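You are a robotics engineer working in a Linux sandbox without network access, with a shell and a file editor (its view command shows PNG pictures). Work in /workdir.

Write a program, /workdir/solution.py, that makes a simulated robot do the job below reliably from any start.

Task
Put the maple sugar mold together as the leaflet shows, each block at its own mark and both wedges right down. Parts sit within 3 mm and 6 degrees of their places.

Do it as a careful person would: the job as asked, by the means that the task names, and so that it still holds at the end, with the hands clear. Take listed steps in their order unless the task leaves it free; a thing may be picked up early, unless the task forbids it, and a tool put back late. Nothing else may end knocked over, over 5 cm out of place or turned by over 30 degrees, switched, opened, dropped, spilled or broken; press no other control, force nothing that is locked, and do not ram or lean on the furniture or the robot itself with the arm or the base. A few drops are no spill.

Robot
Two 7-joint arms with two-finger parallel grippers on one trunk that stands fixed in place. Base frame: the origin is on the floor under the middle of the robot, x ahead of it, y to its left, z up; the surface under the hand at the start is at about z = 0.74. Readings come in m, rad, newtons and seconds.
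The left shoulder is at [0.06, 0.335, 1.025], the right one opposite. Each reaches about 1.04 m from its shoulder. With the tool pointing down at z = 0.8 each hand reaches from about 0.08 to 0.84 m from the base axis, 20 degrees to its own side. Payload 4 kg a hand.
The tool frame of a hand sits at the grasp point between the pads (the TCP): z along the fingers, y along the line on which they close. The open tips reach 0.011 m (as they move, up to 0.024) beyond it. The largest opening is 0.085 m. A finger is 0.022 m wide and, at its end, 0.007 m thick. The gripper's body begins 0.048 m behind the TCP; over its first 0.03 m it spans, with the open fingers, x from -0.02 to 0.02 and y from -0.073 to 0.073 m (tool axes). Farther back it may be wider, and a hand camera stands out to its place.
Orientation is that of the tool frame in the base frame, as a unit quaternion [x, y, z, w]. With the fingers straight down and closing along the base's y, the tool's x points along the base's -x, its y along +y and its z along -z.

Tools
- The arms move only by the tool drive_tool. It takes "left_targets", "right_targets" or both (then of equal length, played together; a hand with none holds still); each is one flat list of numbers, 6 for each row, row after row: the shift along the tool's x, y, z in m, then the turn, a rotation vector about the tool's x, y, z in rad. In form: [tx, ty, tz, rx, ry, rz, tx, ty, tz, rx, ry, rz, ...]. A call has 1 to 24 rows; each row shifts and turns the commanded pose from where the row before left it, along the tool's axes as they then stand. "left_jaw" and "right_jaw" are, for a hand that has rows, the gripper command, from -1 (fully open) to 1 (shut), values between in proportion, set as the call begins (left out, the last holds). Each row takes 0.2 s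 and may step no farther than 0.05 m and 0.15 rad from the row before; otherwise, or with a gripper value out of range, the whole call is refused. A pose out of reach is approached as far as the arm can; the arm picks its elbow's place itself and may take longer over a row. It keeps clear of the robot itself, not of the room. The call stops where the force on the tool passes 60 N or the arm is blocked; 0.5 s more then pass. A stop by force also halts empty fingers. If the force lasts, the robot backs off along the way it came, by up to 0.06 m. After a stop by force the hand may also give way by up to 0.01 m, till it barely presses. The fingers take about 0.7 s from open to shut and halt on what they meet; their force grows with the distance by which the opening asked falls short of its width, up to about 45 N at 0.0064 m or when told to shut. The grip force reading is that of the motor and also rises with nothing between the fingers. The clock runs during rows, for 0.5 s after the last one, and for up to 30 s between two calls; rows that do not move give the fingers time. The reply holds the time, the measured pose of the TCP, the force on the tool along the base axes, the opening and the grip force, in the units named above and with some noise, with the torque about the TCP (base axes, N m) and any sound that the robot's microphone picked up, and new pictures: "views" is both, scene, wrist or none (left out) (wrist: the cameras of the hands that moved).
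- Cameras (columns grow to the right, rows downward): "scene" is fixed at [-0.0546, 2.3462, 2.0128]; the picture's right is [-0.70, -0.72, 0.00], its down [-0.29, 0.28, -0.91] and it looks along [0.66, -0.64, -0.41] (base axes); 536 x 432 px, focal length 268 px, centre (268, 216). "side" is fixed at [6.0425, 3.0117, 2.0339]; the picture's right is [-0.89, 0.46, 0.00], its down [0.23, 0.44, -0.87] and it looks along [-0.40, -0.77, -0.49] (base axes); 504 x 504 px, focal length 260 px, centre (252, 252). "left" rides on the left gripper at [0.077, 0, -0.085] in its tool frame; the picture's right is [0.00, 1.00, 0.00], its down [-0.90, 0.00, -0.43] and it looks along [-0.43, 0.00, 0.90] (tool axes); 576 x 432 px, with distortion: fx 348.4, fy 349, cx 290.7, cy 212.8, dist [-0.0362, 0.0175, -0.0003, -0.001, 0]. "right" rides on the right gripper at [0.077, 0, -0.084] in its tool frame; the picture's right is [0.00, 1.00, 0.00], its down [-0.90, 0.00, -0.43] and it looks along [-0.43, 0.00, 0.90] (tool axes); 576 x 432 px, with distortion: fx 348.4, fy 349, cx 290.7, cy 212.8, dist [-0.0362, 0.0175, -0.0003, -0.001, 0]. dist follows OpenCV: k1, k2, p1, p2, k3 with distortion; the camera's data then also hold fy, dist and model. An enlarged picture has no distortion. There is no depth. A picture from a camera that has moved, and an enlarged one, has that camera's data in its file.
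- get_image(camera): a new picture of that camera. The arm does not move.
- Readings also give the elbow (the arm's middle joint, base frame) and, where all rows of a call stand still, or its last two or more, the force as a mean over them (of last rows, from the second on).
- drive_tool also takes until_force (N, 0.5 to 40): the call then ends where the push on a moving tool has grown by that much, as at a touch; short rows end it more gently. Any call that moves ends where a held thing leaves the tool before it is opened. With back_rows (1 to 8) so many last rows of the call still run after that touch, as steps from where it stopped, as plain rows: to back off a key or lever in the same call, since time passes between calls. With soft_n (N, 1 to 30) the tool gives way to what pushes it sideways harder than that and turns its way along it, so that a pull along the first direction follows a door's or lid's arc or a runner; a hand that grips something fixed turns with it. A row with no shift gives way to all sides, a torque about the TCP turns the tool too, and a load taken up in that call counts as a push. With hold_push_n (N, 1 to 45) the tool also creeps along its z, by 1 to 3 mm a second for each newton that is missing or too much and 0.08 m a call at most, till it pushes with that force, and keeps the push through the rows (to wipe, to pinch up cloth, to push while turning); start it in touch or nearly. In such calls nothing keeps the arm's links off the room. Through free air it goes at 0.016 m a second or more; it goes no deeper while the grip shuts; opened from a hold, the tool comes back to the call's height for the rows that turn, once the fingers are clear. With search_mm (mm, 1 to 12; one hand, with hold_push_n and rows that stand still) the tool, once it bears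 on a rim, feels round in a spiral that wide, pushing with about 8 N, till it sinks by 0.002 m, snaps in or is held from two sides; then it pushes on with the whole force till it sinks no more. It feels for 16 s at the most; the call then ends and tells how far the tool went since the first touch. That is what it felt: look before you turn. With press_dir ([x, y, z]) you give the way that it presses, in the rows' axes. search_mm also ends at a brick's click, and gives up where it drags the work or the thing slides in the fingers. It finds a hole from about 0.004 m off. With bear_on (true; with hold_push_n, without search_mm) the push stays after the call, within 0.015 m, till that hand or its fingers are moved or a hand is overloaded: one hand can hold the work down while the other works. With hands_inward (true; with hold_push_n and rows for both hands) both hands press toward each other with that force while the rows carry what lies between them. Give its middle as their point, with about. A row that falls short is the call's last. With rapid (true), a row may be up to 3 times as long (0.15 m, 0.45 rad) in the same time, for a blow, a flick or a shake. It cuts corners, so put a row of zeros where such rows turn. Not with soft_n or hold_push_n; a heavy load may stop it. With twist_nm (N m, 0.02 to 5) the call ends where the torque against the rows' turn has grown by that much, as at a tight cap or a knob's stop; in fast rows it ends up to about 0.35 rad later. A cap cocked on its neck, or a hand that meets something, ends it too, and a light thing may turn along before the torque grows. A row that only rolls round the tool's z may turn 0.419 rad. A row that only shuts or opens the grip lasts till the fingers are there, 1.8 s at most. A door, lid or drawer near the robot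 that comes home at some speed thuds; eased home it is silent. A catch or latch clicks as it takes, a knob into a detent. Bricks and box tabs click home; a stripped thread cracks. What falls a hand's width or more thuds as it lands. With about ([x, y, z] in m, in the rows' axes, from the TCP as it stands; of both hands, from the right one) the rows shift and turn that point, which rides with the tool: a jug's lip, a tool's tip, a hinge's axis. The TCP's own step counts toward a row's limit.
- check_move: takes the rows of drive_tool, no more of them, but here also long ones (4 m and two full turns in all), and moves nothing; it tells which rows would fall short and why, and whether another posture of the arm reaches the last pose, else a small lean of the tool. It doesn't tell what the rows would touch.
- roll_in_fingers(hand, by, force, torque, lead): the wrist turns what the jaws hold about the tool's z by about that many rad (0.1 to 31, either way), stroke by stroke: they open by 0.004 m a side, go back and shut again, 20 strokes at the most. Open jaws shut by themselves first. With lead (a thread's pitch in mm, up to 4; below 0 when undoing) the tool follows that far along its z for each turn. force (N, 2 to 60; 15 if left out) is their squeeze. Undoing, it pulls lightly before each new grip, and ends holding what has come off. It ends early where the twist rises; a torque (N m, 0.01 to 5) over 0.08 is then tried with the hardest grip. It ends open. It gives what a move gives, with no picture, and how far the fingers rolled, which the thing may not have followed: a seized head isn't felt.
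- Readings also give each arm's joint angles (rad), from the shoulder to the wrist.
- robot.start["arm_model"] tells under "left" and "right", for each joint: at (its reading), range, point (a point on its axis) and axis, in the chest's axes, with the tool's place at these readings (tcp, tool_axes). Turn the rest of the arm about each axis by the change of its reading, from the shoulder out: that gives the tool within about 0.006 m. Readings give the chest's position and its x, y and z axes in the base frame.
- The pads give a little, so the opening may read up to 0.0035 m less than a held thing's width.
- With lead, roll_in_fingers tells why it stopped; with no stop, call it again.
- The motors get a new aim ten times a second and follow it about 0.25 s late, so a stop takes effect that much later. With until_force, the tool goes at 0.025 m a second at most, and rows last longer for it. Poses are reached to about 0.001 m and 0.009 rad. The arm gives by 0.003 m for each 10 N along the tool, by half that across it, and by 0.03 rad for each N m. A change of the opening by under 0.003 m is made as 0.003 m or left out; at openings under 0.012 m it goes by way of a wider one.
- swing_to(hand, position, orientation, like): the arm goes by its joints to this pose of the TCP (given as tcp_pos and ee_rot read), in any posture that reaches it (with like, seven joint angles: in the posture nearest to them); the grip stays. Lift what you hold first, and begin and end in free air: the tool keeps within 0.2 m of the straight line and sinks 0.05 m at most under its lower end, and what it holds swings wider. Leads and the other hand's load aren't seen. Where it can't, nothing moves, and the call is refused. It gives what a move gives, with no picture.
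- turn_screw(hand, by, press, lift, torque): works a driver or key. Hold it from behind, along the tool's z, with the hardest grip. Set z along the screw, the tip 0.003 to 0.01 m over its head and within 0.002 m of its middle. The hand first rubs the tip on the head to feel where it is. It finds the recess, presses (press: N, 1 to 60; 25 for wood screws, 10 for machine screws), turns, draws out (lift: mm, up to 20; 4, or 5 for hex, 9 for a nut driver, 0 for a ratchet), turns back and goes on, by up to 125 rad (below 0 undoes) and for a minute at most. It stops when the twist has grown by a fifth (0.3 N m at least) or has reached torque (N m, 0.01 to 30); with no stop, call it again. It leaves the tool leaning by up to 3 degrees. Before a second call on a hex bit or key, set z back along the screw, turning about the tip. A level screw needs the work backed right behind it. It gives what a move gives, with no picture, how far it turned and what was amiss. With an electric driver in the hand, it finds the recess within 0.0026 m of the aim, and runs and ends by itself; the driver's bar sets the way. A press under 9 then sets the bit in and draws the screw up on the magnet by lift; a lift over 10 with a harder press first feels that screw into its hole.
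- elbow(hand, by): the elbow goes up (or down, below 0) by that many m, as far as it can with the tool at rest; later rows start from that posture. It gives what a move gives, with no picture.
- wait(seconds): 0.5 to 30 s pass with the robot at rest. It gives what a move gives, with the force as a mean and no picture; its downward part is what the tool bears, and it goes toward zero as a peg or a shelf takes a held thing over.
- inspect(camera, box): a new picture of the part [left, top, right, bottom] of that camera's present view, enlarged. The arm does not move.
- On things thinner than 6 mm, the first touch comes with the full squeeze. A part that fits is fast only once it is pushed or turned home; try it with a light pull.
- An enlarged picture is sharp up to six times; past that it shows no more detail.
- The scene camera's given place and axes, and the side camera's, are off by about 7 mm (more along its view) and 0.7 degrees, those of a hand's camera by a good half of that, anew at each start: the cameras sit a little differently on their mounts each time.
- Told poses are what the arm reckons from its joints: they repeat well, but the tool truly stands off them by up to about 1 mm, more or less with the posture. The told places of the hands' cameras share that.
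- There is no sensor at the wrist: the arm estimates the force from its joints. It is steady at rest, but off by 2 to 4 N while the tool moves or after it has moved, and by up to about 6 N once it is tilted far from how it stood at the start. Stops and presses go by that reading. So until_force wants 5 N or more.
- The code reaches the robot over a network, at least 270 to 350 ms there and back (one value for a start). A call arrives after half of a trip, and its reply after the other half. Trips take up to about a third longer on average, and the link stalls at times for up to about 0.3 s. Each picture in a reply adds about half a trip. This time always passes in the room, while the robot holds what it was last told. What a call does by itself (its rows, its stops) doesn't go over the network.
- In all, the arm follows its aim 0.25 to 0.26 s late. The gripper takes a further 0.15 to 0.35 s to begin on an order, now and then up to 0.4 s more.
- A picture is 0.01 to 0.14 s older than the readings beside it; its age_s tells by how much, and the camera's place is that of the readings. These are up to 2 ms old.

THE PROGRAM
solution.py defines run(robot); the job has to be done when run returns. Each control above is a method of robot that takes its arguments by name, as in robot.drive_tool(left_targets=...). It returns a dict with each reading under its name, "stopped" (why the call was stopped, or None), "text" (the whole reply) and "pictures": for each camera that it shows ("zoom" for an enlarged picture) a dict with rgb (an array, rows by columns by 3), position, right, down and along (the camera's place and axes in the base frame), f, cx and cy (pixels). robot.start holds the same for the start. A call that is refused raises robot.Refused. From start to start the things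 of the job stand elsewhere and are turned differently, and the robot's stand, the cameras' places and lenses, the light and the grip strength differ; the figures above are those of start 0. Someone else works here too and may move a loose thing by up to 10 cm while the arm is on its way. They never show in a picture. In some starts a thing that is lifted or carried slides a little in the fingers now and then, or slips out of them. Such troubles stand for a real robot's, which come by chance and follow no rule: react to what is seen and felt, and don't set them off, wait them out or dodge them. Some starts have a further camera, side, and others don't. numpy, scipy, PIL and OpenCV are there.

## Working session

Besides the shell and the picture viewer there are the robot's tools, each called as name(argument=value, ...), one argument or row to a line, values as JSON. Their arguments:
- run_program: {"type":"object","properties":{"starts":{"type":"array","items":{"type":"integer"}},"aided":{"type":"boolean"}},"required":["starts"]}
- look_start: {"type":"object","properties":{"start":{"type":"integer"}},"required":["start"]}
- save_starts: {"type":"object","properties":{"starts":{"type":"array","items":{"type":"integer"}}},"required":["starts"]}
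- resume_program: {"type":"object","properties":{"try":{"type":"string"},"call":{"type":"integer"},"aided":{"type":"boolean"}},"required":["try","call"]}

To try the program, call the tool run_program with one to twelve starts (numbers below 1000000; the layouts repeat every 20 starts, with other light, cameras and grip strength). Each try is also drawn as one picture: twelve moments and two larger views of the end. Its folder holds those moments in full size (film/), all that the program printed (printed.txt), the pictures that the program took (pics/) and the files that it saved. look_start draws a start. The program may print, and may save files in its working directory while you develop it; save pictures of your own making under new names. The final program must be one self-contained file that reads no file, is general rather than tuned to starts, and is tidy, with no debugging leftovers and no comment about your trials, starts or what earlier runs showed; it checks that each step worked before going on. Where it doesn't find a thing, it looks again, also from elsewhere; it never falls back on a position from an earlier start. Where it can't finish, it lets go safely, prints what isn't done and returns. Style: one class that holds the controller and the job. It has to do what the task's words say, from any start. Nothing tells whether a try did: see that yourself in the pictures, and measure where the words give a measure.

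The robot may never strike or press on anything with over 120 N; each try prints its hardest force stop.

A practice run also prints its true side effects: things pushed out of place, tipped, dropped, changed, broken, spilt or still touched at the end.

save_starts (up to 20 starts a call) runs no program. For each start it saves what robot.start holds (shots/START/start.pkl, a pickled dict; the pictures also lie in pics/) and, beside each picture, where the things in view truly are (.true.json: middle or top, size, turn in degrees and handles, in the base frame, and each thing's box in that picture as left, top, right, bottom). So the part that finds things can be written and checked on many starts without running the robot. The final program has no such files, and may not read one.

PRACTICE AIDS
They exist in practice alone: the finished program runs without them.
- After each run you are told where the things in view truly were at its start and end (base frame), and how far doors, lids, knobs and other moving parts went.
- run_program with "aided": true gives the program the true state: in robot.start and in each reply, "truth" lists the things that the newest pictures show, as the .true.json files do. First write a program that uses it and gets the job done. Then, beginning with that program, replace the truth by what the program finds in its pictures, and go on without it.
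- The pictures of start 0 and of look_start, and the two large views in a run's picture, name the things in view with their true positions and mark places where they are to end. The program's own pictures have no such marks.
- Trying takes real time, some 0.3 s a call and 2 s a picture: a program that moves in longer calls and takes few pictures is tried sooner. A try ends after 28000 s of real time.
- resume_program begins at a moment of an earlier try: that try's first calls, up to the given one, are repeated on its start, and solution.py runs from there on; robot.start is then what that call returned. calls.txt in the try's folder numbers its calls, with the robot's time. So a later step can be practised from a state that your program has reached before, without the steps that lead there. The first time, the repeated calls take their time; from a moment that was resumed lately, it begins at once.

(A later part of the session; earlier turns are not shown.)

```bash
cd /workdir && ls && wc -l src/*.py && cat dev/make.sh dev/lg.sh dev/ed.py && cat src/e_job.py | sed -n 1,420p
```

```text
__pycache__
dev
dump.py
lib.py
mont.py
pics
runs
shots
solution.py
src
src_v1
src_v2
src_v3
start0
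tail.py
  198 src/a_geom.py
  285 src/b_parts.py
  117 src/c_vision.py
  253 src/d_search.py
  891 src/e_job.py
 1744 total
#!/bin/sh
# make.sh [final | run start call]
cd /workdir; cat src/[a-e]_*.py > solution.py
if [ "$1" != final ]; then
  cat dev/debug_tail.py >> solution.py
  if [ -n "$3" ]; then echo "RESUME = '/workdir/runs/$(printf %03d $1)_start$2/state$3.pkl'" >> solution.py; else echo "RESUME = None" >> solution.py; fi
fi
python -m py_compile solution.py && wc -l solution.py
#!/bin/sh
f=$(ls -d /workdir/runs/$(printf %03d $1)_start$2)/log.txt
sed -e 's/stopped in row \([0-9]*\) ([a-z]* hand): the force on the tool changed by as much.*/TOUCH\1/' -e 's/; the commanded pose.*//' -e 's/stopped in row [0-9]* ([a-z]* hand)://' -e 's/ gap / g/' -e 's/  */ /g' -e 's/\[ /[/g' $f | cut -c1-230
def edit(f,*pairs):
    p='/workdir/'+f; s=open(p).read()
    for a,b in zip(pairs[::2],pairs[1::2]):
        assert s.count(a)==1,(s.count(a),a)
        s=s.replace(a,b)
    open(p,'w').write(s)
def method(name,new,f='src/e_job.py',indent='    '):
    import re
    p='/workdir/'+f; s=open(p).read()
    a=s.index('\n'+indent+'def '+name+'(')+1
    m=re.compile(r'\n\n+(?='+indent+r'[^ \n])|\n\n+(?=[^ \n])').search(s,a)
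    b=m.start() if m else len(s.rstrip('\n'))
    s=s[:a]+new.strip('\n')+s[b:] if new.strip() else s[:a].rstrip('\n')+s[b:]
    open(p,'w').write(s)
def function(f,name,new): method(name,new,f,'')


# ---------------------------------------------------------------- the job

TABLE = 0.74                    # about the table's height; it is measured at the base
BENCH_GAP, BENCH_HEIGHT = 0.04, 0.31
HOVER = 0.07                    # from this far behind a grasp the hand looks at the part
PARKED = {hand: shift(0.38, 0.42 * way, 1.02) @ turn('z', 1.2 * way) @ DOWN for hand, way in HANDS.items()}
PARKED_JOINTS = [-1.0, 0.2, -0.8, 1.8, 0.1, 1.2, 2.1]
OTHER = {'left': 'right', 'right': 'left'}

# Survey views for the left hand, mirrored for the right: aim x and y, distance, and heading and lean in degrees.
TOURS = [
    [(0.60, 0.34, 0.43, 12, 22), (0.60, 0.0, 0.40, -12, 34), (0.59, 0.0, 0.38, 35, 12), (0.58, 0.0, 0.36, 85, 25),
     (0.60, 0.33, 0.42, 70, 30)],
    [(0.44, 0.32, 0.40, 30, 5), (0.72, 0.44, 0.36, 35, 25), (0.70, 0.06, 0.36, 5, 28), (0.44, 0.0, 0.36, -75, 25),
     (0.42, 0.0, 0.34, 120, 12), (0.52, 0.44, 0.40, 110, 20)],
]


class MoldBuilder:
    """Finds the parts with the hand cameras and sets them into the mold, one by one, looking at every step.

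    A step that goes wrong raises RuntimeError; the job then backs off, looks round and takes it up again.
    """

    def __init__(self, robot):
        self.robot, self.tool = robot, {}
        self.note(robot.start)
        pictures = robot.start['pictures']
        self.told_mount = {hand: inverse(self.tool[hand]) @ self.camera_pose(pictures[hand]) for hand in HANDS}
        self.mount, self.picture_size = dict(self.told_mount), pictures['left']['rgb'].shape[:2]
        self.aim, self.held, self.active = dict(self.tool), dict.fromkeys(HANDS), 'right'
        self.things, self.steps = [], leaflet_steps()
        self.table, self.outline, self.left_edge = TABLE, None, np.inf
        self.mold_lost, self.base_moves, self.trouble_spot, self.setbacks = True, 0, None, 0
        self.rng, self.done = np.random.default_rng(0), False

    # ------------------------------------------------------------ what is known

    @property
    def base(self):
        return next((thing for thing in self.things if thing.kind == 'base'), None)

    def add(self, kind, pose):
        self.things.append(Record(kind=kind, shape=SHAPES[kind], pose=pose, seat=None))

    def forget(self, thing):
        self.things = [other for other in self.things if other is not thing]

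    def at_seat(self, name):
        return next((thing for thing in self.things if thing.seat and thing.seat.name == name), None)

    def open_seats(self):
        """The empty seats of the first step that is not finished."""
        empty = ([seat for seat in step if not self.at_seat(seat.name)] for step in self.steps)
        return next(filter(None, empty), [])

    def mold(self):
        return [self.base, *(thing for thing in self.things if thing.seat)] if self.base else []

    def mold_shape(self):
        into = inverse(self.base.pose)
        return joined('mold', [(thing.shape, into @ thing.pose) for thing in self.mold()])

    def loose(self):
        """The things that are neither part of the mold nor in a hand."""
        taken = (*self.mold(), *self.held.values())
        return [thing for thing in self.things if not any(thing is other for other in taken)]

    def bodies(self, *left_out):
        """Everything that stands on the table, as pairs of shape and pose."""
        return [(thing.shape, thing.pose) for thing in self.mold() + self.loose()
                if not any(thing is other for other in left_out)]

    def carried(self, hand):
        thing = self.held[hand]
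        return [(thing.shape, thing.pose)] if thing else []

    def hand_body(self, hand):
        return [(hand_at(self.gap(hand)).whole, self.tool[hand])]

    def missing(self):
        counts = {kind: count - sum(thing.kind == kind for thing in self.things) for kind, count in STOCK.items()}
        return {kind: count for kind, count in counts.items() if count}

    def move_mold(self, pose):
        """Notes a new pose of the base, and so of all that sits on it."""
        change = pose @ inverse(self.base.pose)
        for thing in self.mold():
            thing.pose = change @ thing.pose

    def seat_pose(self, seat):
        """Where the seat is now, going by the parts that it fits into."""
        pose = self.base.pose @ seat.pose
        mates = filter(None, map(self.at_seat, seat.mates))
        twists = [twist_between(pose, mate.pose @ inverse(mate.seat.pose) @ seat.pose) for mate in mates]
        return nudged(pose, np.mean(twists, 0)) if twists else pose

    def offset_from(self, seat, thing):
        """How far the thing's corners stand off the seat, along the base's axes, in the nearest of its like poses."""
        places = apply(self.seat_pose(seat), thing.shape.corners)
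        offsets = [(apply(thing.pose @ same, thing.shape.corners) - places) @ self.base.pose[:3, :3]
                   for same in SYMMETRIES[thing.kind]]
        return min(offsets, key=lambda offset: np.abs(offset).sum())

    def sits_in(self, seat, thing):
        offset = self.offset_from(seat, thing)
        return offset[:, 2].mean() < 0.002 and np.abs(offset).max() < 0.004

    def started_part(self):
        """A loose part that stands in its seat and only wants pressing home, and that seat."""
        for thing, seat in itertools.product(self.loose(), self.open_seats()):
            if seat.release and seat.kind == thing.kind:
                offset = np.abs(self.offset_from(seat, thing))
                if offset[:, :2].mean(0).max() < 0.005 and offset.max() < seat.release + 0.012:
                    return thing, seat
        return None

    def room_for_hand(self, pose, gap, others):
        """How far the hand keeps from the others, from the table, and from the bench at the table's left end."""
        hand = hand_at(gap).whole
        _, y, z = apply(pose, hand.frame).T
        bench = np.maximum(self.left_edge + BENCH_GAP - y, z - self.table - BENCH_HEIGHT).min()
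        return min(room_around(hand, pose, others), z.min() - self.table, bench)

    def room_to_edge(self, shape, pose):
        """How far the shape keeps from the table's edge."""
        return -(apply(pose, shape.corners)[:, :2] @ self.outline[:, :2].T + self.outline[:, 2]).max()

    # ------------------------------------------------------------ moving

    def note(self, reply):
        self.readings = reply
        for hand in HANDS:
            rotation = Rotation.from_quat(reply[f'{hand}_ee_rot']).as_matrix()
            self.tool[hand] = pose_of(reply[f'{hand}_tcp_pos'], rotation)

    def gap(self, hand):
        return self.readings[f'{hand}_finger_gap']

    def check_holds(self):
        """Moves the held things along with the hands, and makes sure that they are still there."""
        for hand, thing in self.held.items():
            if thing:
                thing.pose = self.tool[hand] @ thing.grip
                if self.gap(hand) < thing.width - 0.0045:
                    self.held[hand], self.active = None, hand
                    self.forget(thing)
                    raise RuntimeError(f'the {thing.kind} slipped out of the {hand} hand')

    def drive(self, hand, poses, gap=None, **options):
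        """Drives through the poses until something stops the hand or it falls short."""
        self.active, rows = hand, rows_through([self.aim[hand], *poses])
        if gap is not None:
            options[f'{hand}_jaw'] = float(np.clip(1 - 2 * gap / WIDEST, -1, 1))
        for first in range(0, len(rows), 24):
            options[f'{hand}_targets'] = np.ravel(rows[first:first + 24]).tolist()
            self.note(self.robot.drive_tool(**options))
            asked = poses[:first + 24][-1]
            self.follow_aim(hand, asked)
            self.check_holds()
            if self.readings['stopped'] or not self.is_near(hand, asked):
                return

    def is_near(self, hand, pose):
        distance, angle = apart(self.tool[hand], pose)
        return distance < 0.02 and angle < 0.15

    def follow_aim(self, hand, asked):
        """Keeps track of the commanded pose, from which rows count; the tool itself scatters round it."""
        error = twist_between(asked, self.tool[hand])
        lost = self.readings['stopped'] or np.linalg.norm(error[:3]) > 0.004 or np.linalg.norm(error[3:]) > 0.05
        self.aim[hand] = nudged(asked, error * (1 if lost else 0.2))

    def set_gap(self, hand, gap):
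        self.drive(hand, [self.aim[hand]], gap)

    def settle(self, hand, target):
        """Goes gently to a nearby pose."""
        for _ in range(2):
            self.drive(hand, glide(self.aim[hand], target, step=0.012, swivel=0.05))
            if apart(self.tool[hand], target)[0] < 0.0015:
                return

    def feel_toward(self, hand, target, force, step=0.002):
        """Moves straight toward the target until something pushes back, and tells how far it still is."""
        self.drive(hand, glide(self.aim[hand], target, step=step), until_force=force)
        return apart(self.tool[hand], target)[0]

    def feel_round(self, hand):
        """Feels round for the opening on whose rim the held part stands, and pushes it in."""
        down = -self.tool[hand][2, :3]
        self.drive(hand, [self.aim[hand]], hold_push_n=10, search_mm=2.5, press_dir=down.tolist())
        self.aim[hand] = self.tool[hand]

    def spins(self, hand, target):
        """The turns about the vertical that lead to the target and keep the last joint in its range."""
        start, roll = self.tool[hand], wrist_angles(hand, target)[2]
        shortest = wrapped(heading(target) - heading(start))
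        swing = wrapped(bearing(hand, target) - bearing(hand, start))
        now = self.readings[f'{hand}_joint angles'][6]
        rough = [swing - HANDS[hand] * (end - now) for end in roll + 2 * np.pi * np.arange(-1, 2) if abs(end) < 3.3]
        return sorted((spin + wrapped(shortest - spin) for spin in rough), key=abs)

    def can_follow(self, hand, way, then=()):
        """Asks the robot whether the arm can go along the way, and then through some more poses."""
        stride = int(np.ceil(len(way) / (24 - len(then))))
        rows = rows_through([self.aim[hand], *way[::-stride][::-1], *then])
        try:
            return 'fall short' not in self.robot.check_move(**{f'{hand}_targets': np.ravel(rows).tolist()})['text']
        except self.robot.Refused:
            return False

    def can_work_at(self, hand, pose, before):
        """Whether the arm can get to the pose by way of the one before it, with some turn of the wrist to spare."""
        start, then = self.tool[hand], [pose, pose @ turn('z', 0.1), pose @ turn('z', -0.1)]
        vias = [[before], [upright(raised(start, 0.05)), upright(before), before]]
        return any(self.can_follow(hand, way_through([start, *corners], spin), then)
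                   for corners in vias for spin in self.spins(hand, before))

    def clear_ways(self, hand, target, gap):
        """Ways on which the hand and what it holds keep clear of everything: the low and roomy ones first."""
        start, thing = self.tool[hand], self.held[hand]
        others = self.bodies() + self.hand_body(OTHER[hand]) + self.carried(OTHER[hand])
        opening = max(self.gap(hand), gap or 0)

        def room(pose):
            least = self.room_for_hand(pose, opening, others)
            if thing:
                lowest = apply(pose @ thing.grip, thing.shape.corners)[:, 2].min() - self.table
                least = min(least, lowest, room_around(thing.shape, pose @ thing.grip, others))
            return least

        def aloft(pose, height, inward):
            pose = raised(pose, max(height - pose[2, 3], 0))
            wrist = wrist_from(hand, pose)
            spare = np.hypot(*wrist[:2]) - np.sqrt(max((ARM_LENGTH - 0.008) ** 2 - wrist[2] ** 2, 0.1))
            return raised(pose, -max(spare, inward), unit(wrist * [1, 1, 0])) if height > 0 else pose

        needed, tight = min(0.015, 0.9 * room(start), 0.9 * room(target)), []
        styles = ((0, False), (0, True), (0.06, False), (0.15, False), (0.1, True))
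        for (inward, erect), spin in itertools.product(styles, self.spins(hand, target)):
            for height in [0] * (not inward) + list(self.table + np.arange(0.07, 0.32, 0.02)):
                up, over = aloft(start, height, inward), aloft(target, height, inward)
                across = [aloft(upright(pose), height, inward) for pose in (start, target)] if erect else []
                way = way_through([start, up, *across, over, target], spin)
                tight.append((min(map(room, way)), way))
                if tight[-1][0] >= needed:
                    yield tight.pop()[1]
                    break
        tight.sort(key=lambda entry: -entry[0])
        yield from (way for least, way in tight[:8] if least > min(needed, 0.002) - 0.002)

    def try_travel(self, hand, target, gap=None):
        """Goes to the target if there is a clear way that the arm can follow, and tells whether there was."""
        way = next((way for way in self.clear_ways(hand, target, gap) if self.can_follow(hand, way)), None)
        if way:
            self.drive(hand, way, gap)
            if not self.is_near(hand, target):
                raise RuntimeError(f'the {hand} hand was held up on its way')
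        return bool(way)

    def travel(self, hand, target, gap=None):
        if not self.try_travel(hand, target, gap):
            raise RuntimeError(f'there is no clear way for the {hand} hand')

    def back_off(self, hand, distance):
        """Draws an empty hand back along its fingers, and lifts a full one straight up."""
        tool = self.tool[hand]
        target = raised(tool, distance) if self.held[hand] else tool @ shift(z=-distance)
        self.drive(hand, glide(self.aim[hand], target, step=0.012))

    def park(self, hand):
        """Takes the hand out of the way. An arm that has wound itself up is lifted and swung there by its joints."""
        rest = PARKED[hand]
        if apart(self.tool[hand], rest)[0] < 0.03 or self.try_travel(hand, rest):
            return
        self.travel(hand, pose_of(rest[:3, 3], self.tool[hand][:3, :3]))
        self.note(self.robot.swing_to(hand=hand, position=rest[:3, 3].tolist(), like=PARKED_JOINTS,
                                      orientation=Rotation.from_matrix(rest[:3, :3]).as_quat().tolist()))
        self.aim[hand] = self.tool[hand]
        self.check_holds()

    # ------------------------------------------------------------ looking over the table

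    @staticmethod
    def camera_pose(picture):
        axes = np.array([picture['right'], picture['down'], picture['along']]).T
        return pose_of(picture['position'], Rotation.from_matrix(axes).as_matrix())

    def picture(self, hand):
        """A picture from the hand at rest. The camera's told axes give the tool's turn more finely than the readings."""
        self.note(self.robot.wait(seconds=0.5))
        picture = self.robot.inspect(camera=hand, box=[0, 0, *self.picture_size[::-1]])['pictures']['zoom']
        tool = self.tool[hand]
        tool[:3, :3] = self.camera_pose(picture)[:3, :3] @ self.told_mount[hand][:3, :3].T
        self.check_holds()
        return Record(image=cv2.GaussianBlur(picture['rgb'].astype(np.float32), (0, 0), 0.7), shares=None,
                      hand=hand, tool=tool, hand_bodies=[(hand_at(self.gap(hand)).jaws, tool)],
                      camera=tool @ self.mount[hand], focal=picture['f'],
                      centre=np.array([picture['cx'], picture['cy']]) - 0.5)

    def viewpoint(self, hand, point, distance, yaw, lean):
        """The tool pose from which the hand's camera looks at the point."""
        camera = shift(*point) @ turn('z', yaw) @ turn('y', -lean) @ DOWN @ turn('z', np.pi / 2) @ shift(z=-distance)
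        return camera @ inverse(self.mount[hand])

    def look_from(self, hand, poses):
        """A list with the view from the first of the poses that the hand can get to; empty if it gets to none."""
        self.park(OTHER[hand])
        poses = [pose for pose in poses if self.room_for_hand(pose, WIDEST, self.bodies()) > 0.025]
        if not any(self.try_travel(hand, pose, None if self.held[hand] else WIDEST) for pose in poses[:8]):
            return []
        view = self.picture(hand)
        view.hand_bodies += self.carried(hand)
        return [view]

    def survey(self, views=()):
        """Looks over the table, from further places if need be, until every part is accounted for."""
        views, scatter = list(views), 0.015 * bool(self.setbacks)
        for stations in TOURS:
            for (hand, way), (x, y, distance, yaw, lean) in itertools.product(reversed(HANDS.items()), stations):
                aim = np.array([x, y * way, self.table]) + self.rng.normal(size=3) * (scatter, scatter, 0)
                views += self.look_from(hand, [self.viewpoint(hand, aim, distance, yaw * way * DEG, lean * DEG)])
            if not self.base:
                hull = table_outline(views, self.table)
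                self.outline, self.left_edge = hull.equations, hull.max_bound[1]
            self.take_stock(views, (0.2, -0.72), (1.05, 0.72), 0.02 + 0.04 * bool(self.setbacks))
            if not self.mold_lost and not set(self.missing()) - set(FITTINGS):
                return

    def look_round(self, spot):
        """Looks closely at a spot on the table from several sides, and takes stock there."""
        point = np.array([*spot[:2], self.table + 0.02])
        hand = min(HANDS, key=lambda hand: np.linalg.norm(point - SHOULDER[hand]) + 0.25 * bool(self.held[hand]))
        ahead, views = np.arctan2(*(point - SHOULDER[hand])[1::-1]), []
        for swings, leans in (((-55, -40, -25), (28, 38)), ((25, 40), (8, 18, 28, 40)), ((70, 55, 40), (28, 38))):
            poses = [self.viewpoint(hand, point, distance, ahead + swing * HANDS[hand] * DEG, lean * DEG)
                     for swing, lean, distance in itertools.product(swings, leans, (0.32, 0.27))]
            views += self.look_from(hand, [pose for pose in poses if strain(hand, pose) < 1.8])
        if views:
            self.take_stock(views, point[:2] - 0.22, point[:2] + 0.22, 0.07)
        return views

    def take_stock(self, views, low, high, headroom):
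        """Checks the known things against the views, and searches them for the rest between two corners."""
        def search_space():
            return colour_space(views, (*low, self.table + 0.002), (*high, self.table + 0.07 + headroom), headroom)

        def in_view(shape, pose):
            return sum(share_in_view(view, shape, pose) for view in views) > 1.5

        space = search_space()
        if not self.base:
            for pose in find(views, space, SHAPES['base'], 1, []):
                self.set_up(views, pose)
                space = search_space()
        elif self.mold_lost or in_view(self.base.shape, self.base.pose):
            self.find_mold(views, space)
        if self.mold_lost:
            return
        for thing in self.mold()[1:]:
            if self.seen_seated(best_views(views, thing.shape, thing.pose, 3), thing, thing.seat) is False:
                thing.seat = None
        for thing in self.loose():
            if in_view(thing.shape, thing.pose):
                fit = best_fit(views, thing.shape, thing.pose, self.bodies(thing))
                if fit.merit > 0.6:
                    thing.pose = fit.pose
                elif thing.kind not in FITTINGS:
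                    self.forget(thing)
        for kind, count in self.missing().items():
            for pose in find(views, space, SHAPES[kind], count, self.bodies()):
                self.add(kind, pose)
        for seat in itertools.chain(*self.steps):
            for thing in self.loose():
                if seat.kind == thing.kind and self.sits_in(seat, thing):
                    self.mark_seated(thing, seat)

    def set_up(self, views, base):
        """Learns the cameras' true mounts from the views of the base, and the table's height and outline."""
        twists, base = calibrate(views, base, TABLE)
        self.mount = {hand: nudged(self.mount[hand], twists[hand]) for hand in HANDS}
        for view in views:
            view.camera = view.tool @ self.mount[view.hand]
        self.add('base', base)
        self.table, self.mold_lost = base[2, 3], False

    def find_mold(self, views, space):
        shape, others = self.mold_shape(), self.bodies(*self.mold())
        fit = best_fit(views, shape, levelled(self.base.pose), others)
        poses = [fit.pose] if fit.merit > 0.5 else find(views, space, shape, 1, others)
        self.mold_lost = not poses
        for pose in poses:
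            self.move_mold(pose)

    def mark_seated(self, thing, seat):
        thing.pose, thing.seat = self.seat_pose(seat), seat

    def seen_seated(self, views, thing, seat):
        """Whether the views show the thing in the seat, the right way round; None where they show too little of it."""
        others = self.bodies(thing)
        fit = fit_pose(views, thing.shape, self.seat_pose(seat), [0.001, 0.001, 0.003, 0.01, 0.01, 0.01], others)
        if fit.count < 50 * len(views):
            return None
        fit, _ = turned_right(views, thing.shape, fit, others)
        return fit.support > 0.62 and self.sits_in(seat, Record(kind=thing.kind, shape=thing.shape, pose=fit.pose))

    # ------------------------------------------------------------ close looks

    def see_thing(self, view, thing, slack, others):
        """Finds a thing again near where it was, and tells the turn by which it had been mistaken."""
        shape, depth = thing.shape, slack / 2 + 0.0005
        fits = [fit_pose([view], shape, thing.pose, [wide, wide, depth, 5 * depth, 5 * depth, 12 * wide], others)
                for wide in sorted({0.002, slack})]
        best, mistake = max(fits, key=lambda fit: fit.support), np.eye(4)
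        if slack > 0.003:
            best, mistake = turned_right([view], shape, best, others)
        if best.support < 0.5:
```

```bash
cd /workdir && sed -n 420,891p src/e_job.py
```

```text
        if best.support < 0.5:
            raise RuntimeError(f'the {thing.kind} is not where it was')
        thing.pose = best.pose
        return mistake

    def see_held(self, view, thing):
        """Measures how the thing lies in the fingers, searching ever farther if it has slid."""
        others, pads = self.bodies(), shift(z=tip_depth(thing.width) - 0.007)
        best = kept = fit_pose([view], thing.shape, view.tool @ thing.grip, [0.0015] * 3 + [0.02] * 3, others)

        def merit(fit):
            return fit.support + 0.04 * (fit is kept) - min(0.6 * apart(kept.pose, fit.pose)[1], 0.2)

        for good, slides in ((0.8, itertools.product((0,), (0, 0.005), (0, -7, 7, -15, 15))),
                             (0.6, itertools.product((0, -0.008, 0.008), (0, 0.007, 0.014), range(-45, 46, 10)))):
            if best.support < good:
                guesses = (view.tool @ shift(x, 0, z) @ pads @ turn('y', angle * DEG) @ inverse(pads) @ thing.grip
                           for x, z, angle in slides)
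                fits = [fit_pose([view], thing.shape, guess, [0.003] * 3 + [0.04] * 3, others) for guess in guesses]
                fits = [fit for fit in fits if fit.count > 0.5 * kept.count]
                best = max([best, *fits], key=merit)
        if best.support < 0.4:
            raise RuntimeError(f'the {thing.kind} cannot be made out in the hand')
        thing.pose, thing.grip = best.pose, inverse(view.tool) @ best.pose

    def see_mold(self, view, seat=None):
        """Finds the mold as a whole, and then the parts that the seat fits into."""
        mold, whole, guess = self.mold(), self.mold_shape(), levelled(self.base.pose)
        others = self.bodies(*mold) + self.carried(view.hand)
        fit = fit_pose([view], whole, guess, [0.002] * 3 + [0.003, 0.003, 0.012], others)
        if fit.support < 0.7:
            wider = fit_pose([view], whole, guess, [0.006, 0.006, 0.002, 0.003, 0.003, 0.04], others)
            fit = max(fit, wider, key=lambda each: each.support)
        if fit.support < 0.45:
            raise RuntimeError('the mold is not where it was')
        self.move_mold(fit.pose)
        for mate in filter(None, map(self.at_seat, seat.mates if seat else ())):
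            rest = self.bodies(mate) + self.carried(view.hand)
            fit = fit_pose([view], mate.shape, self.seat_pose(mate.seat), [0.0006] * 2 + [0.0002, 0.002, 0.002, 0.004], rest)
            if fit.support < 0.55 and fit.count > 100:
                raise RuntimeError(f'the {mate.seat.name} is out of its seat')
            mate.pose = fit.pose

    # ------------------------------------------------------------ planning
    # A station is a pose of a part at which a hand takes it or leaves it. A plan is a grasp that suits some stations.

    def pick_station(self, thing):
        return Record(pose=thing.pose, lift=0.6 * HOVER, plays=(0.011, 0.007, 0.004), margin=None, cost=0)

    def seat_stations(self, thing):
        return [Record(pose=self.seat_pose(seat) @ same, lift=seat.gates[0, 0] + 0.02, plays=(0.005, 0.003),
                       margin=None, cost=0, seat=seat, same=same)
                for seat in self.open_seats() if seat.kind == thing.kind for same in SYMMETRIES[thing.kind]]

    def table_stations(self, thing):
        """Random places on the table, the nearer and the more upright the better."""
        stations = []
        for resting, _ in itertools.product(RESTINGS, range(250)):
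            x, y, yaw = self.rng.uniform((0.32, -0.5, -np.pi), (0.72, 0.5, np.pi))
            corners = apply(resting, thing.shape.corners)
            pose = shift(x, y, self.table - corners[:, 2].min()) @ turn('z', yaw) @ resting
            cost = 3 * apart(pose, thing.pose)[0] + 2 * (1 - resting[2, 2]) + 20 * np.ptp(corners[:, 2])
            if self.room_to_edge(thing.shape, pose) > 0.05:
                stations.append(Record(pose=pose, lift=0.03, plays=(0.006, 0.003), margin=0.02, cost=cost))
        return stations

    def options(self, thing, *stations):
        """Plans for the thing that are within the arms' range at these stations. A held thing keeps its grasp."""
        hands = [hand for hand in HANDS if self.held[hand] is thing]
        if hands:
            grasps = Record(poses=inverse(thing.grip)[None], widths=[thing.width], costs=np.zeros(1))
            return self.plans_with(thing, grasps, hands, stations)
        return self.plans_with(thing, grasps_for(thing.kind), HANDS, stations)

    def plans_with(self, thing, grasps, hands, stations):
        plans = []
        for hand in hands:
            cost = grasps.costs + self.rng.random(len(grasps.costs)) * min(self.setbacks, 3) * 0.4
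            for station in stations:
                tools = station.pose @ grasps.poses
                effort = (strain(hand, tools) + strain(hand, raised(tools, station.lift))) / 2 + station.cost
                cost = cost + np.where((tools[:, 2, 2] < -0.55) & (np.abs(tools[:, 2, 1]) < 0.55), effort, np.inf)
            plans += [Record(cost=cost[index], hand=hand, thing=thing, stations=stations, openings=None,
                             grasp=grasps.poses[index], width=grasps.widths[index])
                      for index in np.argsort(cost)[:400] if np.isfinite(cost[index])]
        return plans

    def make_room(self, plan):
        """Chooses how far to open at each station. Tight room adds to the plan's cost, and none makes it infinite."""
        thing, others, plan.openings = plan.thing, self.bodies(plan.thing), []
        least = -0.001 if thing is self.held[plan.hand] else 0.001
        for hand in (hand_at(plan.width).unpadded, hand_at(plan.width + 0.008).whole):
            if room_around(hand, plan.grasp, [(thing.shape, np.eye(4))]) < 0.002 + least:
                plan.cost = np.inf
        for station in plan.stations:
            tool = station.pose @ plan.grasp
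            if station.margin and room_around(thing.shape, station.pose, others) < station.margin:
                plan.cost = np.inf
            shut = self.room_for_hand(tool, plan.width, others) if np.isfinite(plan.cost) else -1
            if shut < least:
                plan.cost = np.inf
                return
            rooms = {play: min(shut, *(self.room_for_hand(tool @ shift(z=-back), plan.width + 2 * play, others)
                                       for back in (0, 0.02)))
                     for play in station.plays if plan.width + 2 * play < WIDEST}
            play = max(rooms, key=lambda play: min(rooms[play], 0.004) + 0.3 * play)
            tight = 400 * max(0.0045 - rooms[play], 0) + 30 * (station.plays[0] - play)
            plan.cost += tight if rooms[play] >= least else np.inf
            plan.openings.append(plan.width + 2 * play)

    def choose(self, plans):
        """The cheapest plan that has room for the hand and that the arm can follow."""
        queue = [(plan.cost, index) for index, plan in enumerate(plans)]
        heapq.heapify(queue)
        asked = 0
        while queue and asked < 12:
            index = heapq.heappop(queue)[1]
            plan = plans[index]
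            if plan.openings is None:
                self.make_room(plan)
                if np.isfinite(plan.cost):
                    heapq.heappush(queue, (plan.cost, index))
                continue
            self.park(OTHER[plan.hand])
            asked += 1
            tools = [(station.pose @ plan.grasp, station.lift) for station in plan.stations]
            if all(self.can_work_at(plan.hand, tool, raised(tool, lift)) for tool, lift in tools):
                return plan
        return None

    def plan_pass(self, thing, givers):
        """One of the givers' plans, a plan of the other hand that suits a seat, and the thing's pose as they meet."""
        takers = [plan for station in self.seat_stations(thing)
                  for plan in self.plans_with(thing, grasps_for(thing.kind), HANDS, [station])]
        if not givers or not takers:
            return None
        pairs = self.rng.integers((len(givers), len(takers)), size=(20000, 2))
        pairs = [(givers[one], takers[other]) for one, other in np.unique(pairs, axis=0)]
        pairs = [(giver, taker) for giver, taker in pairs if giver.hand != taker.hand]
        pairs.sort(key=lambda pair: pair[0].cost + pair[1].cost + 2 * self.rng.random())
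        for hand in HANDS:
            if not self.held[hand]:
                self.park(hand)
        asked = 0
        for giver, taker in pairs[:4000]:
            if asked > 12 or not np.isfinite(giver.cost + taker.cost):
                continue
            giving, taking = (hand_at(plan.width + 0.014).whole for plan in (giver, taker))
            if room_around(giving, giver.grasp, [(taking, taker.grasp)], 0.011) < 0.01:
                continue
            for plan in (giver, taker):
                if plan.openings is None:
                    self.make_room(plan)
            meeting = self.meeting_pose(giver, taker) if np.isfinite(giver.cost + taker.cost) else None
            if meeting is not None:
                asked += 1
                tools = [(plan.hand, meeting @ plan.grasp) for plan in (giver, taker)]
                if all(self.can_work_at(hand, tool, tool @ shift(z=-HOVER)) for hand, tool in tools):
                    return giver, taker, meeting
        return None

    def meeting_pose(self, giver, taker):
        """A pose in the air, low over free table, at which both hands hold the thing at ease."""
        shape, count, others = giver.thing.shape, 8000, self.bodies(giver.thing)
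        poses = np.tile(np.eye(4), (count, 1, 1))
        poses[:, :3, :3] = Rotation.from_quat(self.rng.normal(size=(count, 4))).as_matrix()
        middles = self.rng.uniform((0.4, -0.25, self.table + 0.07), (0.66, 0.25, self.table + 0.2), (count, 3))
        poses[:, :3, 3] = middles - poses[:, :3, :3] @ shape.middle
        cost = 8 * middles[:, 2] + (np.abs(apply(inverse(self.base.pose), middles)[:, :2]) < (0.17, 0.1)).all(1)
        for plan in (giver, taker):
            tools = poses @ plan.grasp
            own_side = HANDS[plan.hand] * (wrist_from(plan.hand, tools) + SHOULDER[plan.hand] - middles)[:, 1]
            cost = cost + (strain(plan.hand, tools) + strain(plan.hand, tools @ shift(z=-HOVER))) / 2
            cost = cost + 30 * np.maximum(0.14 - own_side, 0)
        for pose in poses[np.argsort(cost)[:min(40, np.isfinite(cost).sum())]]:
            rooms = [self.room_for_hand(pose @ plan.grasp @ shift(z=-back), plan.width + 0.014, others)
                     for plan in (giver, taker) for back in (0, HOVER)]
            if min(*rooms, room_around(shape, pose, others), apply(pose, shape.corners)[:, 2].min() - self.table) > 0.02:
                return pose
        return None

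    # ------------------------------------------------------------ picking and placing

    def hover_over(self, plan, opening, others):
        """Goes to where the hand sees the thing between its open jaws, and tells the turn by which it was mistaken."""
        poses = [plan.thing.pose @ plan.grasp @ shift(z=-share * HOVER) for share in (1, 0.8, 0.6)]
        self.travel(plan.hand, next((pose for pose in poses if np.isfinite(strain(plan.hand, pose))), poses[-1]), opening)
        return self.see_thing(self.picture(plan.hand), plan.thing, 0.006, others)

    def close_on(self, plan, others):
        """Lines the jaws up by sight, feels forward and shuts them on the thing."""
        hand, thing, opening = plan.hand, plan.thing, self.gap(plan.hand)
        self.settle(hand, thing.pose @ plan.grasp @ shift(z=-0.03))
        self.see_thing(self.picture(hand), thing, 0.002, others)
        target = thing.pose @ plan.grasp
        self.settle(hand, target @ shift(z=-0.03))
        if self.feel_toward(hand, target, 9, 0.004) > 0.003:
            raise RuntimeError(f'the fingers met something on the way to the {thing.kind}')
        self.set_gap(hand, 0)
        if abs(self.gap(hand) - plan.width + 0.001) > 0.003:
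            self.set_gap(hand, opening)
            raise RuntimeError(f'the jaws did not close on the {thing.kind} as they should')
        thing.grip = inverse(self.tool[hand]) @ target @ inverse(plan.grasp)
        thing.grip[1, 3] = inverse(plan.grasp)[1, 3]
        thing.width, thing.troubles, self.held[hand] = plan.width, 0, thing

    def grasp(self, plan):
        """Grips a thing that lies on the table. Tells False if a close look shows that the plan no longer suits it."""
        others, expected = self.bodies(plan.thing), plan.thing.pose
        self.hover_over(plan, plan.openings[0], others)
        distance, angle = apart(expected, plan.thing.pose)
        if distance > 0.005 or angle > 0.12:
            return False
        self.close_on(plan, others)
        return True

    def lift(self, hand):
        """Lifts the held thing till it is free, and looks how it lies in the fingers."""
        thing, height = self.held[hand], 0.012
        while height < 0.1 and room_around(thing.shape, raised(thing.pose, height), self.bodies()) < 0.006:
            height += 0.006
        self.drive(hand, glide(self.aim[hand], raised(self.aim[hand], height), step=0.008))
        self.see_held(self.picture(hand), thing)

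    def let_go(self, hand, gap):
        self.held[hand] = None
        self.set_gap(hand, gap)
        self.back_off(hand, 0.06)

    def fetch(self):
        """Picks up a part for an open seat: in a hold that suits the seat if there is one, else in any hold."""
        wanted = [thing for thing in self.loose() if self.seat_stations(thing)]
        if not wanted:
            raise RuntimeError(f'no part for the {self.open_seats()[0].name} is to be seen')
        mold = [(self.mold_shape(), self.base.pose)]
        wanted = [thing for thing in wanted if room_around(thing.shape, thing.pose, mold) < 0.004] or wanted
        plan = self.choose([plan for thing in wanted for station in self.seat_stations(thing)
                            for plan in self.options(thing, self.pick_station(thing), station)])
        for thing in wanted if not plan else ():
            picks = self.options(thing, self.pick_station(thing))
            passing = self.plan_pass(thing, picks)
            plan = passing and self.choose([passing[0]]) or self.choose([pick for pick in picks if pick.cost < np.inf])
            if plan:
                break
        if not plan:
            raise RuntimeError(f'the {wanted[0].kind} cannot be gripped where it lies')
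        if self.grasp(plan):
            self.lift(plan.hand)

    def deliver(self, hand):
        """Sets the held part into a seat. If the hold suits none, the other hand takes it, or it is put down."""
        thing = self.held[hand]
        if thing.troubles < 2:
            plan = self.choose([plan for station in self.seat_stations(thing) for plan in self.options(thing, station)])
            if plan:
                return self.set_in(plan)
            passing = self.plan_pass(thing, self.options(thing))
            if passing:
                return self.hand_over(*passing)
        self.put_down(hand)

    def hand_over(self, giver, taker, meeting):
        thing = giver.thing
        self.park(taker.hand)
        self.travel(giver.hand, meeting @ giver.grasp)
        self.see_held(self.picture(giver.hand), thing)
        others = self.bodies() + self.hand_body(giver.hand)
        mistake = self.hover_over(taker, taker.width + 0.016, others)
        taker.grasp, thing.grip = inverse(mistake) @ taker.grasp, inverse(self.tool[giver.hand]) @ thing.pose
        self.close_on(taker, others)
        self.let_go(giver.hand, giver.width + 0.012)
        self.park(giver.hand)
        self.see_held(self.picture(taker.hand), thing)

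    def put_down(self, hand):
        """Sets the held thing on a free part of the table."""
        thing = self.held[hand]
        plan = self.choose([plan for station in self.table_stations(thing) for plan in self.options(thing, station)])
        if not plan:
            raise RuntimeError(f'there is no place to put the {thing.kind} down')
        target = plan.stations[0].pose @ plan.grasp
        self.travel(hand, raised(target, 0.03))
        self.feel_toward(hand, raised(target, -0.006), 7, 0.004)
        self.let_go(hand, plan.openings[0])
        self.trouble_spot = thing.pose[:3, 3]

    def lay_down(self, hand):
        """Lowers the held thing where it is until it bears on something, and lets go."""
        self.feel_toward(hand, raised(self.aim[hand], self.table - self.aim[hand][2, 3]), 7, 0.005)
        self.let_go(hand, self.gap(hand) + 0.01)

    def sight(self, hand, seat):
        view = self.picture(hand)
        self.see_held(view, self.held[hand])
        self.see_mold(view, seat)

    def insert(self, hand, seat):
        """Lowers the held part through the seat's gates, lining it up by sight at each and feeling its way down."""
        thing, (push, proud) = self.held[hand], FITS[seat.kind]

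        def tool_for(height, x=0, y=0):
            return shift(*self.base.pose[:3, :3] @ (x, y, height)) @ self.seat_pose(seat) @ inverse(thing.grip)

        def reached(floor):
            self.sight(hand, seat)
            heights = self.offset_from(seat, thing)[:, 2]
            return heights.mean() < max(floor, 0) + proud and np.ptp(heights) < 0.004

        self.travel(hand, tool_for(seat.gates[0, 0] + 0.018, *seat.gates[0, 1:]))
        self.sight(hand, seat)
        floors = [*(seat.gates[1:, 0] + 0.004), seat.release or -0.002 - push / 4000]
        for (height, *aside), floor in zip(seat.gates, floors):
            for number in range(3):
                if number or height == seat.gates[0, 0]:
                    self.settle(hand, tool_for(height + 0.006, *aside))
                    self.sight(hand, seat)
                above, below = tool_for(height + 0.004, *aside), tool_for(height - 0.0041, *aside)
                self.settle(hand, above)
                way = swayed(glide(above, below, step=0.00025), self.base.pose[:3, 0])
                self.drive(hand, way + glide(below, tool_for(floor, *aside), step=0.002), until_force=push)
                if reached(floor):
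                    break
                if seat.kind not in ('yoke', 'wedge'):
                    self.feel_round(hand)
                    if reached(floor):
                        break
            else:
                raise RuntimeError(f'the {seat.name} does not go in')

    def set_in(self, plan):
        """Sets the held part into the plan's seat and lets go."""
        hand, thing, (station,) = plan.hand, plan.thing, plan.stations
        thing.grip, thing.pose = thing.grip @ station.same, thing.pose @ station.same
        self.insert(hand, station.seat)
        self.let_go(hand, plan.openings[0])
        if not station.seat.release:
            self.check_seat(hand, thing, station.seat)

    def press_home(self, thing, seat):
        """Presses a part that stands in its seat right down with the shut fingertips."""
        plan = self.choose(self.options(thing, self.pick_station(thing)))
        if not plan:
            raise RuntimeError(f'the {seat.name} cannot be reached')

        def on_top(height):
            top = apply(self.seat_pose(seat), (0, 0, thing.shape.high[2] + height))
            return pose_of(top, (thing.pose @ plan.grasp)[:3, :3]) @ shift(z=-tip_depth(0))

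        self.travel(plan.hand, on_top(0.06), 0)
        self.see_mold(self.picture(plan.hand), seat)
        self.settle(plan.hand, on_top(seat.release + 0.012))
        self.feel_toward(plan.hand, on_top(-0.006), 15)
        self.back_off(plan.hand, 0.06)
        self.set_gap(plan.hand, 0.05)
        self.check_seat(plan.hand, thing, seat)

    def check_seat(self, hand, thing, seat):
        view = self.picture(hand)
        self.see_mold(view, seat)
        if not self.seen_seated([view], thing, seat):
            raise RuntimeError(f'the {seat.name} does not sit right')
        self.mark_seated(thing, seat)
        self.setbacks = 0

    # ------------------------------------------------------------ the base

    def base_strain(self, pose):
        """How far the seats would lie beyond easy reach of the hands on their parts' sides, with the base so."""
        worst = 0.0
        for seat in itertools.chain(*self.steps):
            side = np.mean([thing.pose[1, 3] for thing in self.things if thing.kind == seat.kind] or [0])
            offset = (pose @ seat.pose)[:2, 3] - SHOULDER['left' if side > 0 else 'right'][:2]
            worst = max(worst, np.linalg.norm(offset) - 0.67)
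        return worst

    def draw_base_near(self):
        """Slides the base by its end wall to where all its seats are within easy reach."""
        base, start, others = self.base, self.base.pose, self.bodies(*self.mold())
        needed = min(0.012, room_around(base.shape, start, others) - 0.001)
        self.base_moves += 1

        def clear(one, other):
            return all(room_around(base.shape, pose, others) > needed for pose in glide(one, other, None, 0.02, 0.1))

        def somewhere(middle, spread):
            x, y, yaw = self.rng.normal(middle, spread)
            return nudged(start, [x - start[0, 3], y - start[1, 3], 0, 0, 0, yaw])

        ends = [somewhere((0.48, 0.0, 0), (0.06, 0.05, 0.4)) for _ in range(800)]
        ends = [end for end in ends if self.base_strain(end) <= 0 and self.room_to_edge(base.shape, end) > 0.025]
        ends.sort(key=lambda end: np.dot(apart(start, end), (1, 0.1)))
        ends = [end for end in ends if room_around(base.shape, end, others) > 0.02][:25]
        stops = [start] + [somewhere((start[0, 3] - 0.05, start[1, 3], 0), (0.05, 0.015, 0.25)) for _ in range(60)]
        ways = ((stop, end) for stop in stops if clear(start, stop) for end in ends if clear(stop, end))
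        for stop, end in itertools.islice(ways, 6):
            goal = Record(pose=end, lift=0.04, plays=(0.005, 0.003), margin=None, cost=0)
            plan = self.choose(self.options(base, self.pick_station(base), goal))
            if plan:
                if self.grasp(plan):
                    self.slide_base(plan, [stop, end])
                return

    def slide_base(self, plan, corners):
        hand, base = plan.hand, self.base
        tools = [self.aim[hand], *(corner @ inverse(base.pose) @ self.aim[hand] for corner in corners)]
        try:
            self.held[hand] = None
            self.drive(hand, [pose for ends in zip(tools, tools[1:]) for pose in glide(*ends, None, 0.01, 0.04)])
        finally:
            self.move_mold(self.tool[hand] @ base.grip)
            self.let_go(hand, plan.openings[1])
        self.see_mold(self.picture(hand))

    # ------------------------------------------------------------ the whole job

    def recover(self):
        """Backs off from where something went wrong, and looks until everything is accounted for again."""
        spot, self.trouble_spot = self.trouble_spot, None
        for hand in (self.active, OTHER[self.active]):
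            if self.tool[hand][2, 3] < self.table + 0.13:
                self.back_off(hand, 0.06)
        views = self.look_round(spot) if self.base else []
        if self.mold_lost or set(self.missing()) - set(FITTINGS):
            self.survey(views)

    def advance(self):
        """Does what the state of things calls for next."""
        holders = [hand for hand in HANDS if self.held[hand]]
        if self.trouble_spot is not None:
            self.recover()
        elif self.mold_lost:
            self.survey()
            if self.mold_lost:
                raise RuntimeError('the base is not to be seen')
        elif holders:
            self.deliver(holders[0])
        elif not self.open_seats():
            self.done = bool(self.look_round(self.base.pose[:3, 3])) and not self.mold_lost and not self.open_seats()
        elif self.started_part():
            self.press_home(*self.started_part())
        elif len(self.mold()) == 1 and self.base_moves < 3 and self.base_strain(self.base.pose) > 0.015:
            self.draw_base_near()
        else:
            self.fetch()

    def clear_hands(self):
        """Puts down whatever is still held, and draws both hands away."""
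        for hand in (self.active, OTHER[self.active]):
            for step in (self.put_down, self.lay_down, self.park):
                if self.held[hand] or step == self.park:
                    with suppress(RuntimeError, self.robot.Refused):
                        step(hand)

    def build(self):
        for _ in range(160):
            if self.done or self.setbacks > 9:
                break
            try:
                self.advance()
            except (RuntimeError, self.robot.Refused) as trouble:
                print(f'Setback: {trouble}.')
                self.setbacks += 1
                self.trouble_spot = (self.tool[self.active] @ shift(z=0.03))[:3, 3]
                for thing in filter(None, self.held.values()):
                    thing.troubles += 1
        self.clear_hands()
        empty = [seat.name for seat in itertools.chain(*self.steps) if not self.at_seat(seat.name)]
        print('The mold is put together.' if self.done else f'Not done: {", ".join(empty) or "the last check"}.')


def run(robot):
    MoldBuilder(robot).build()
```

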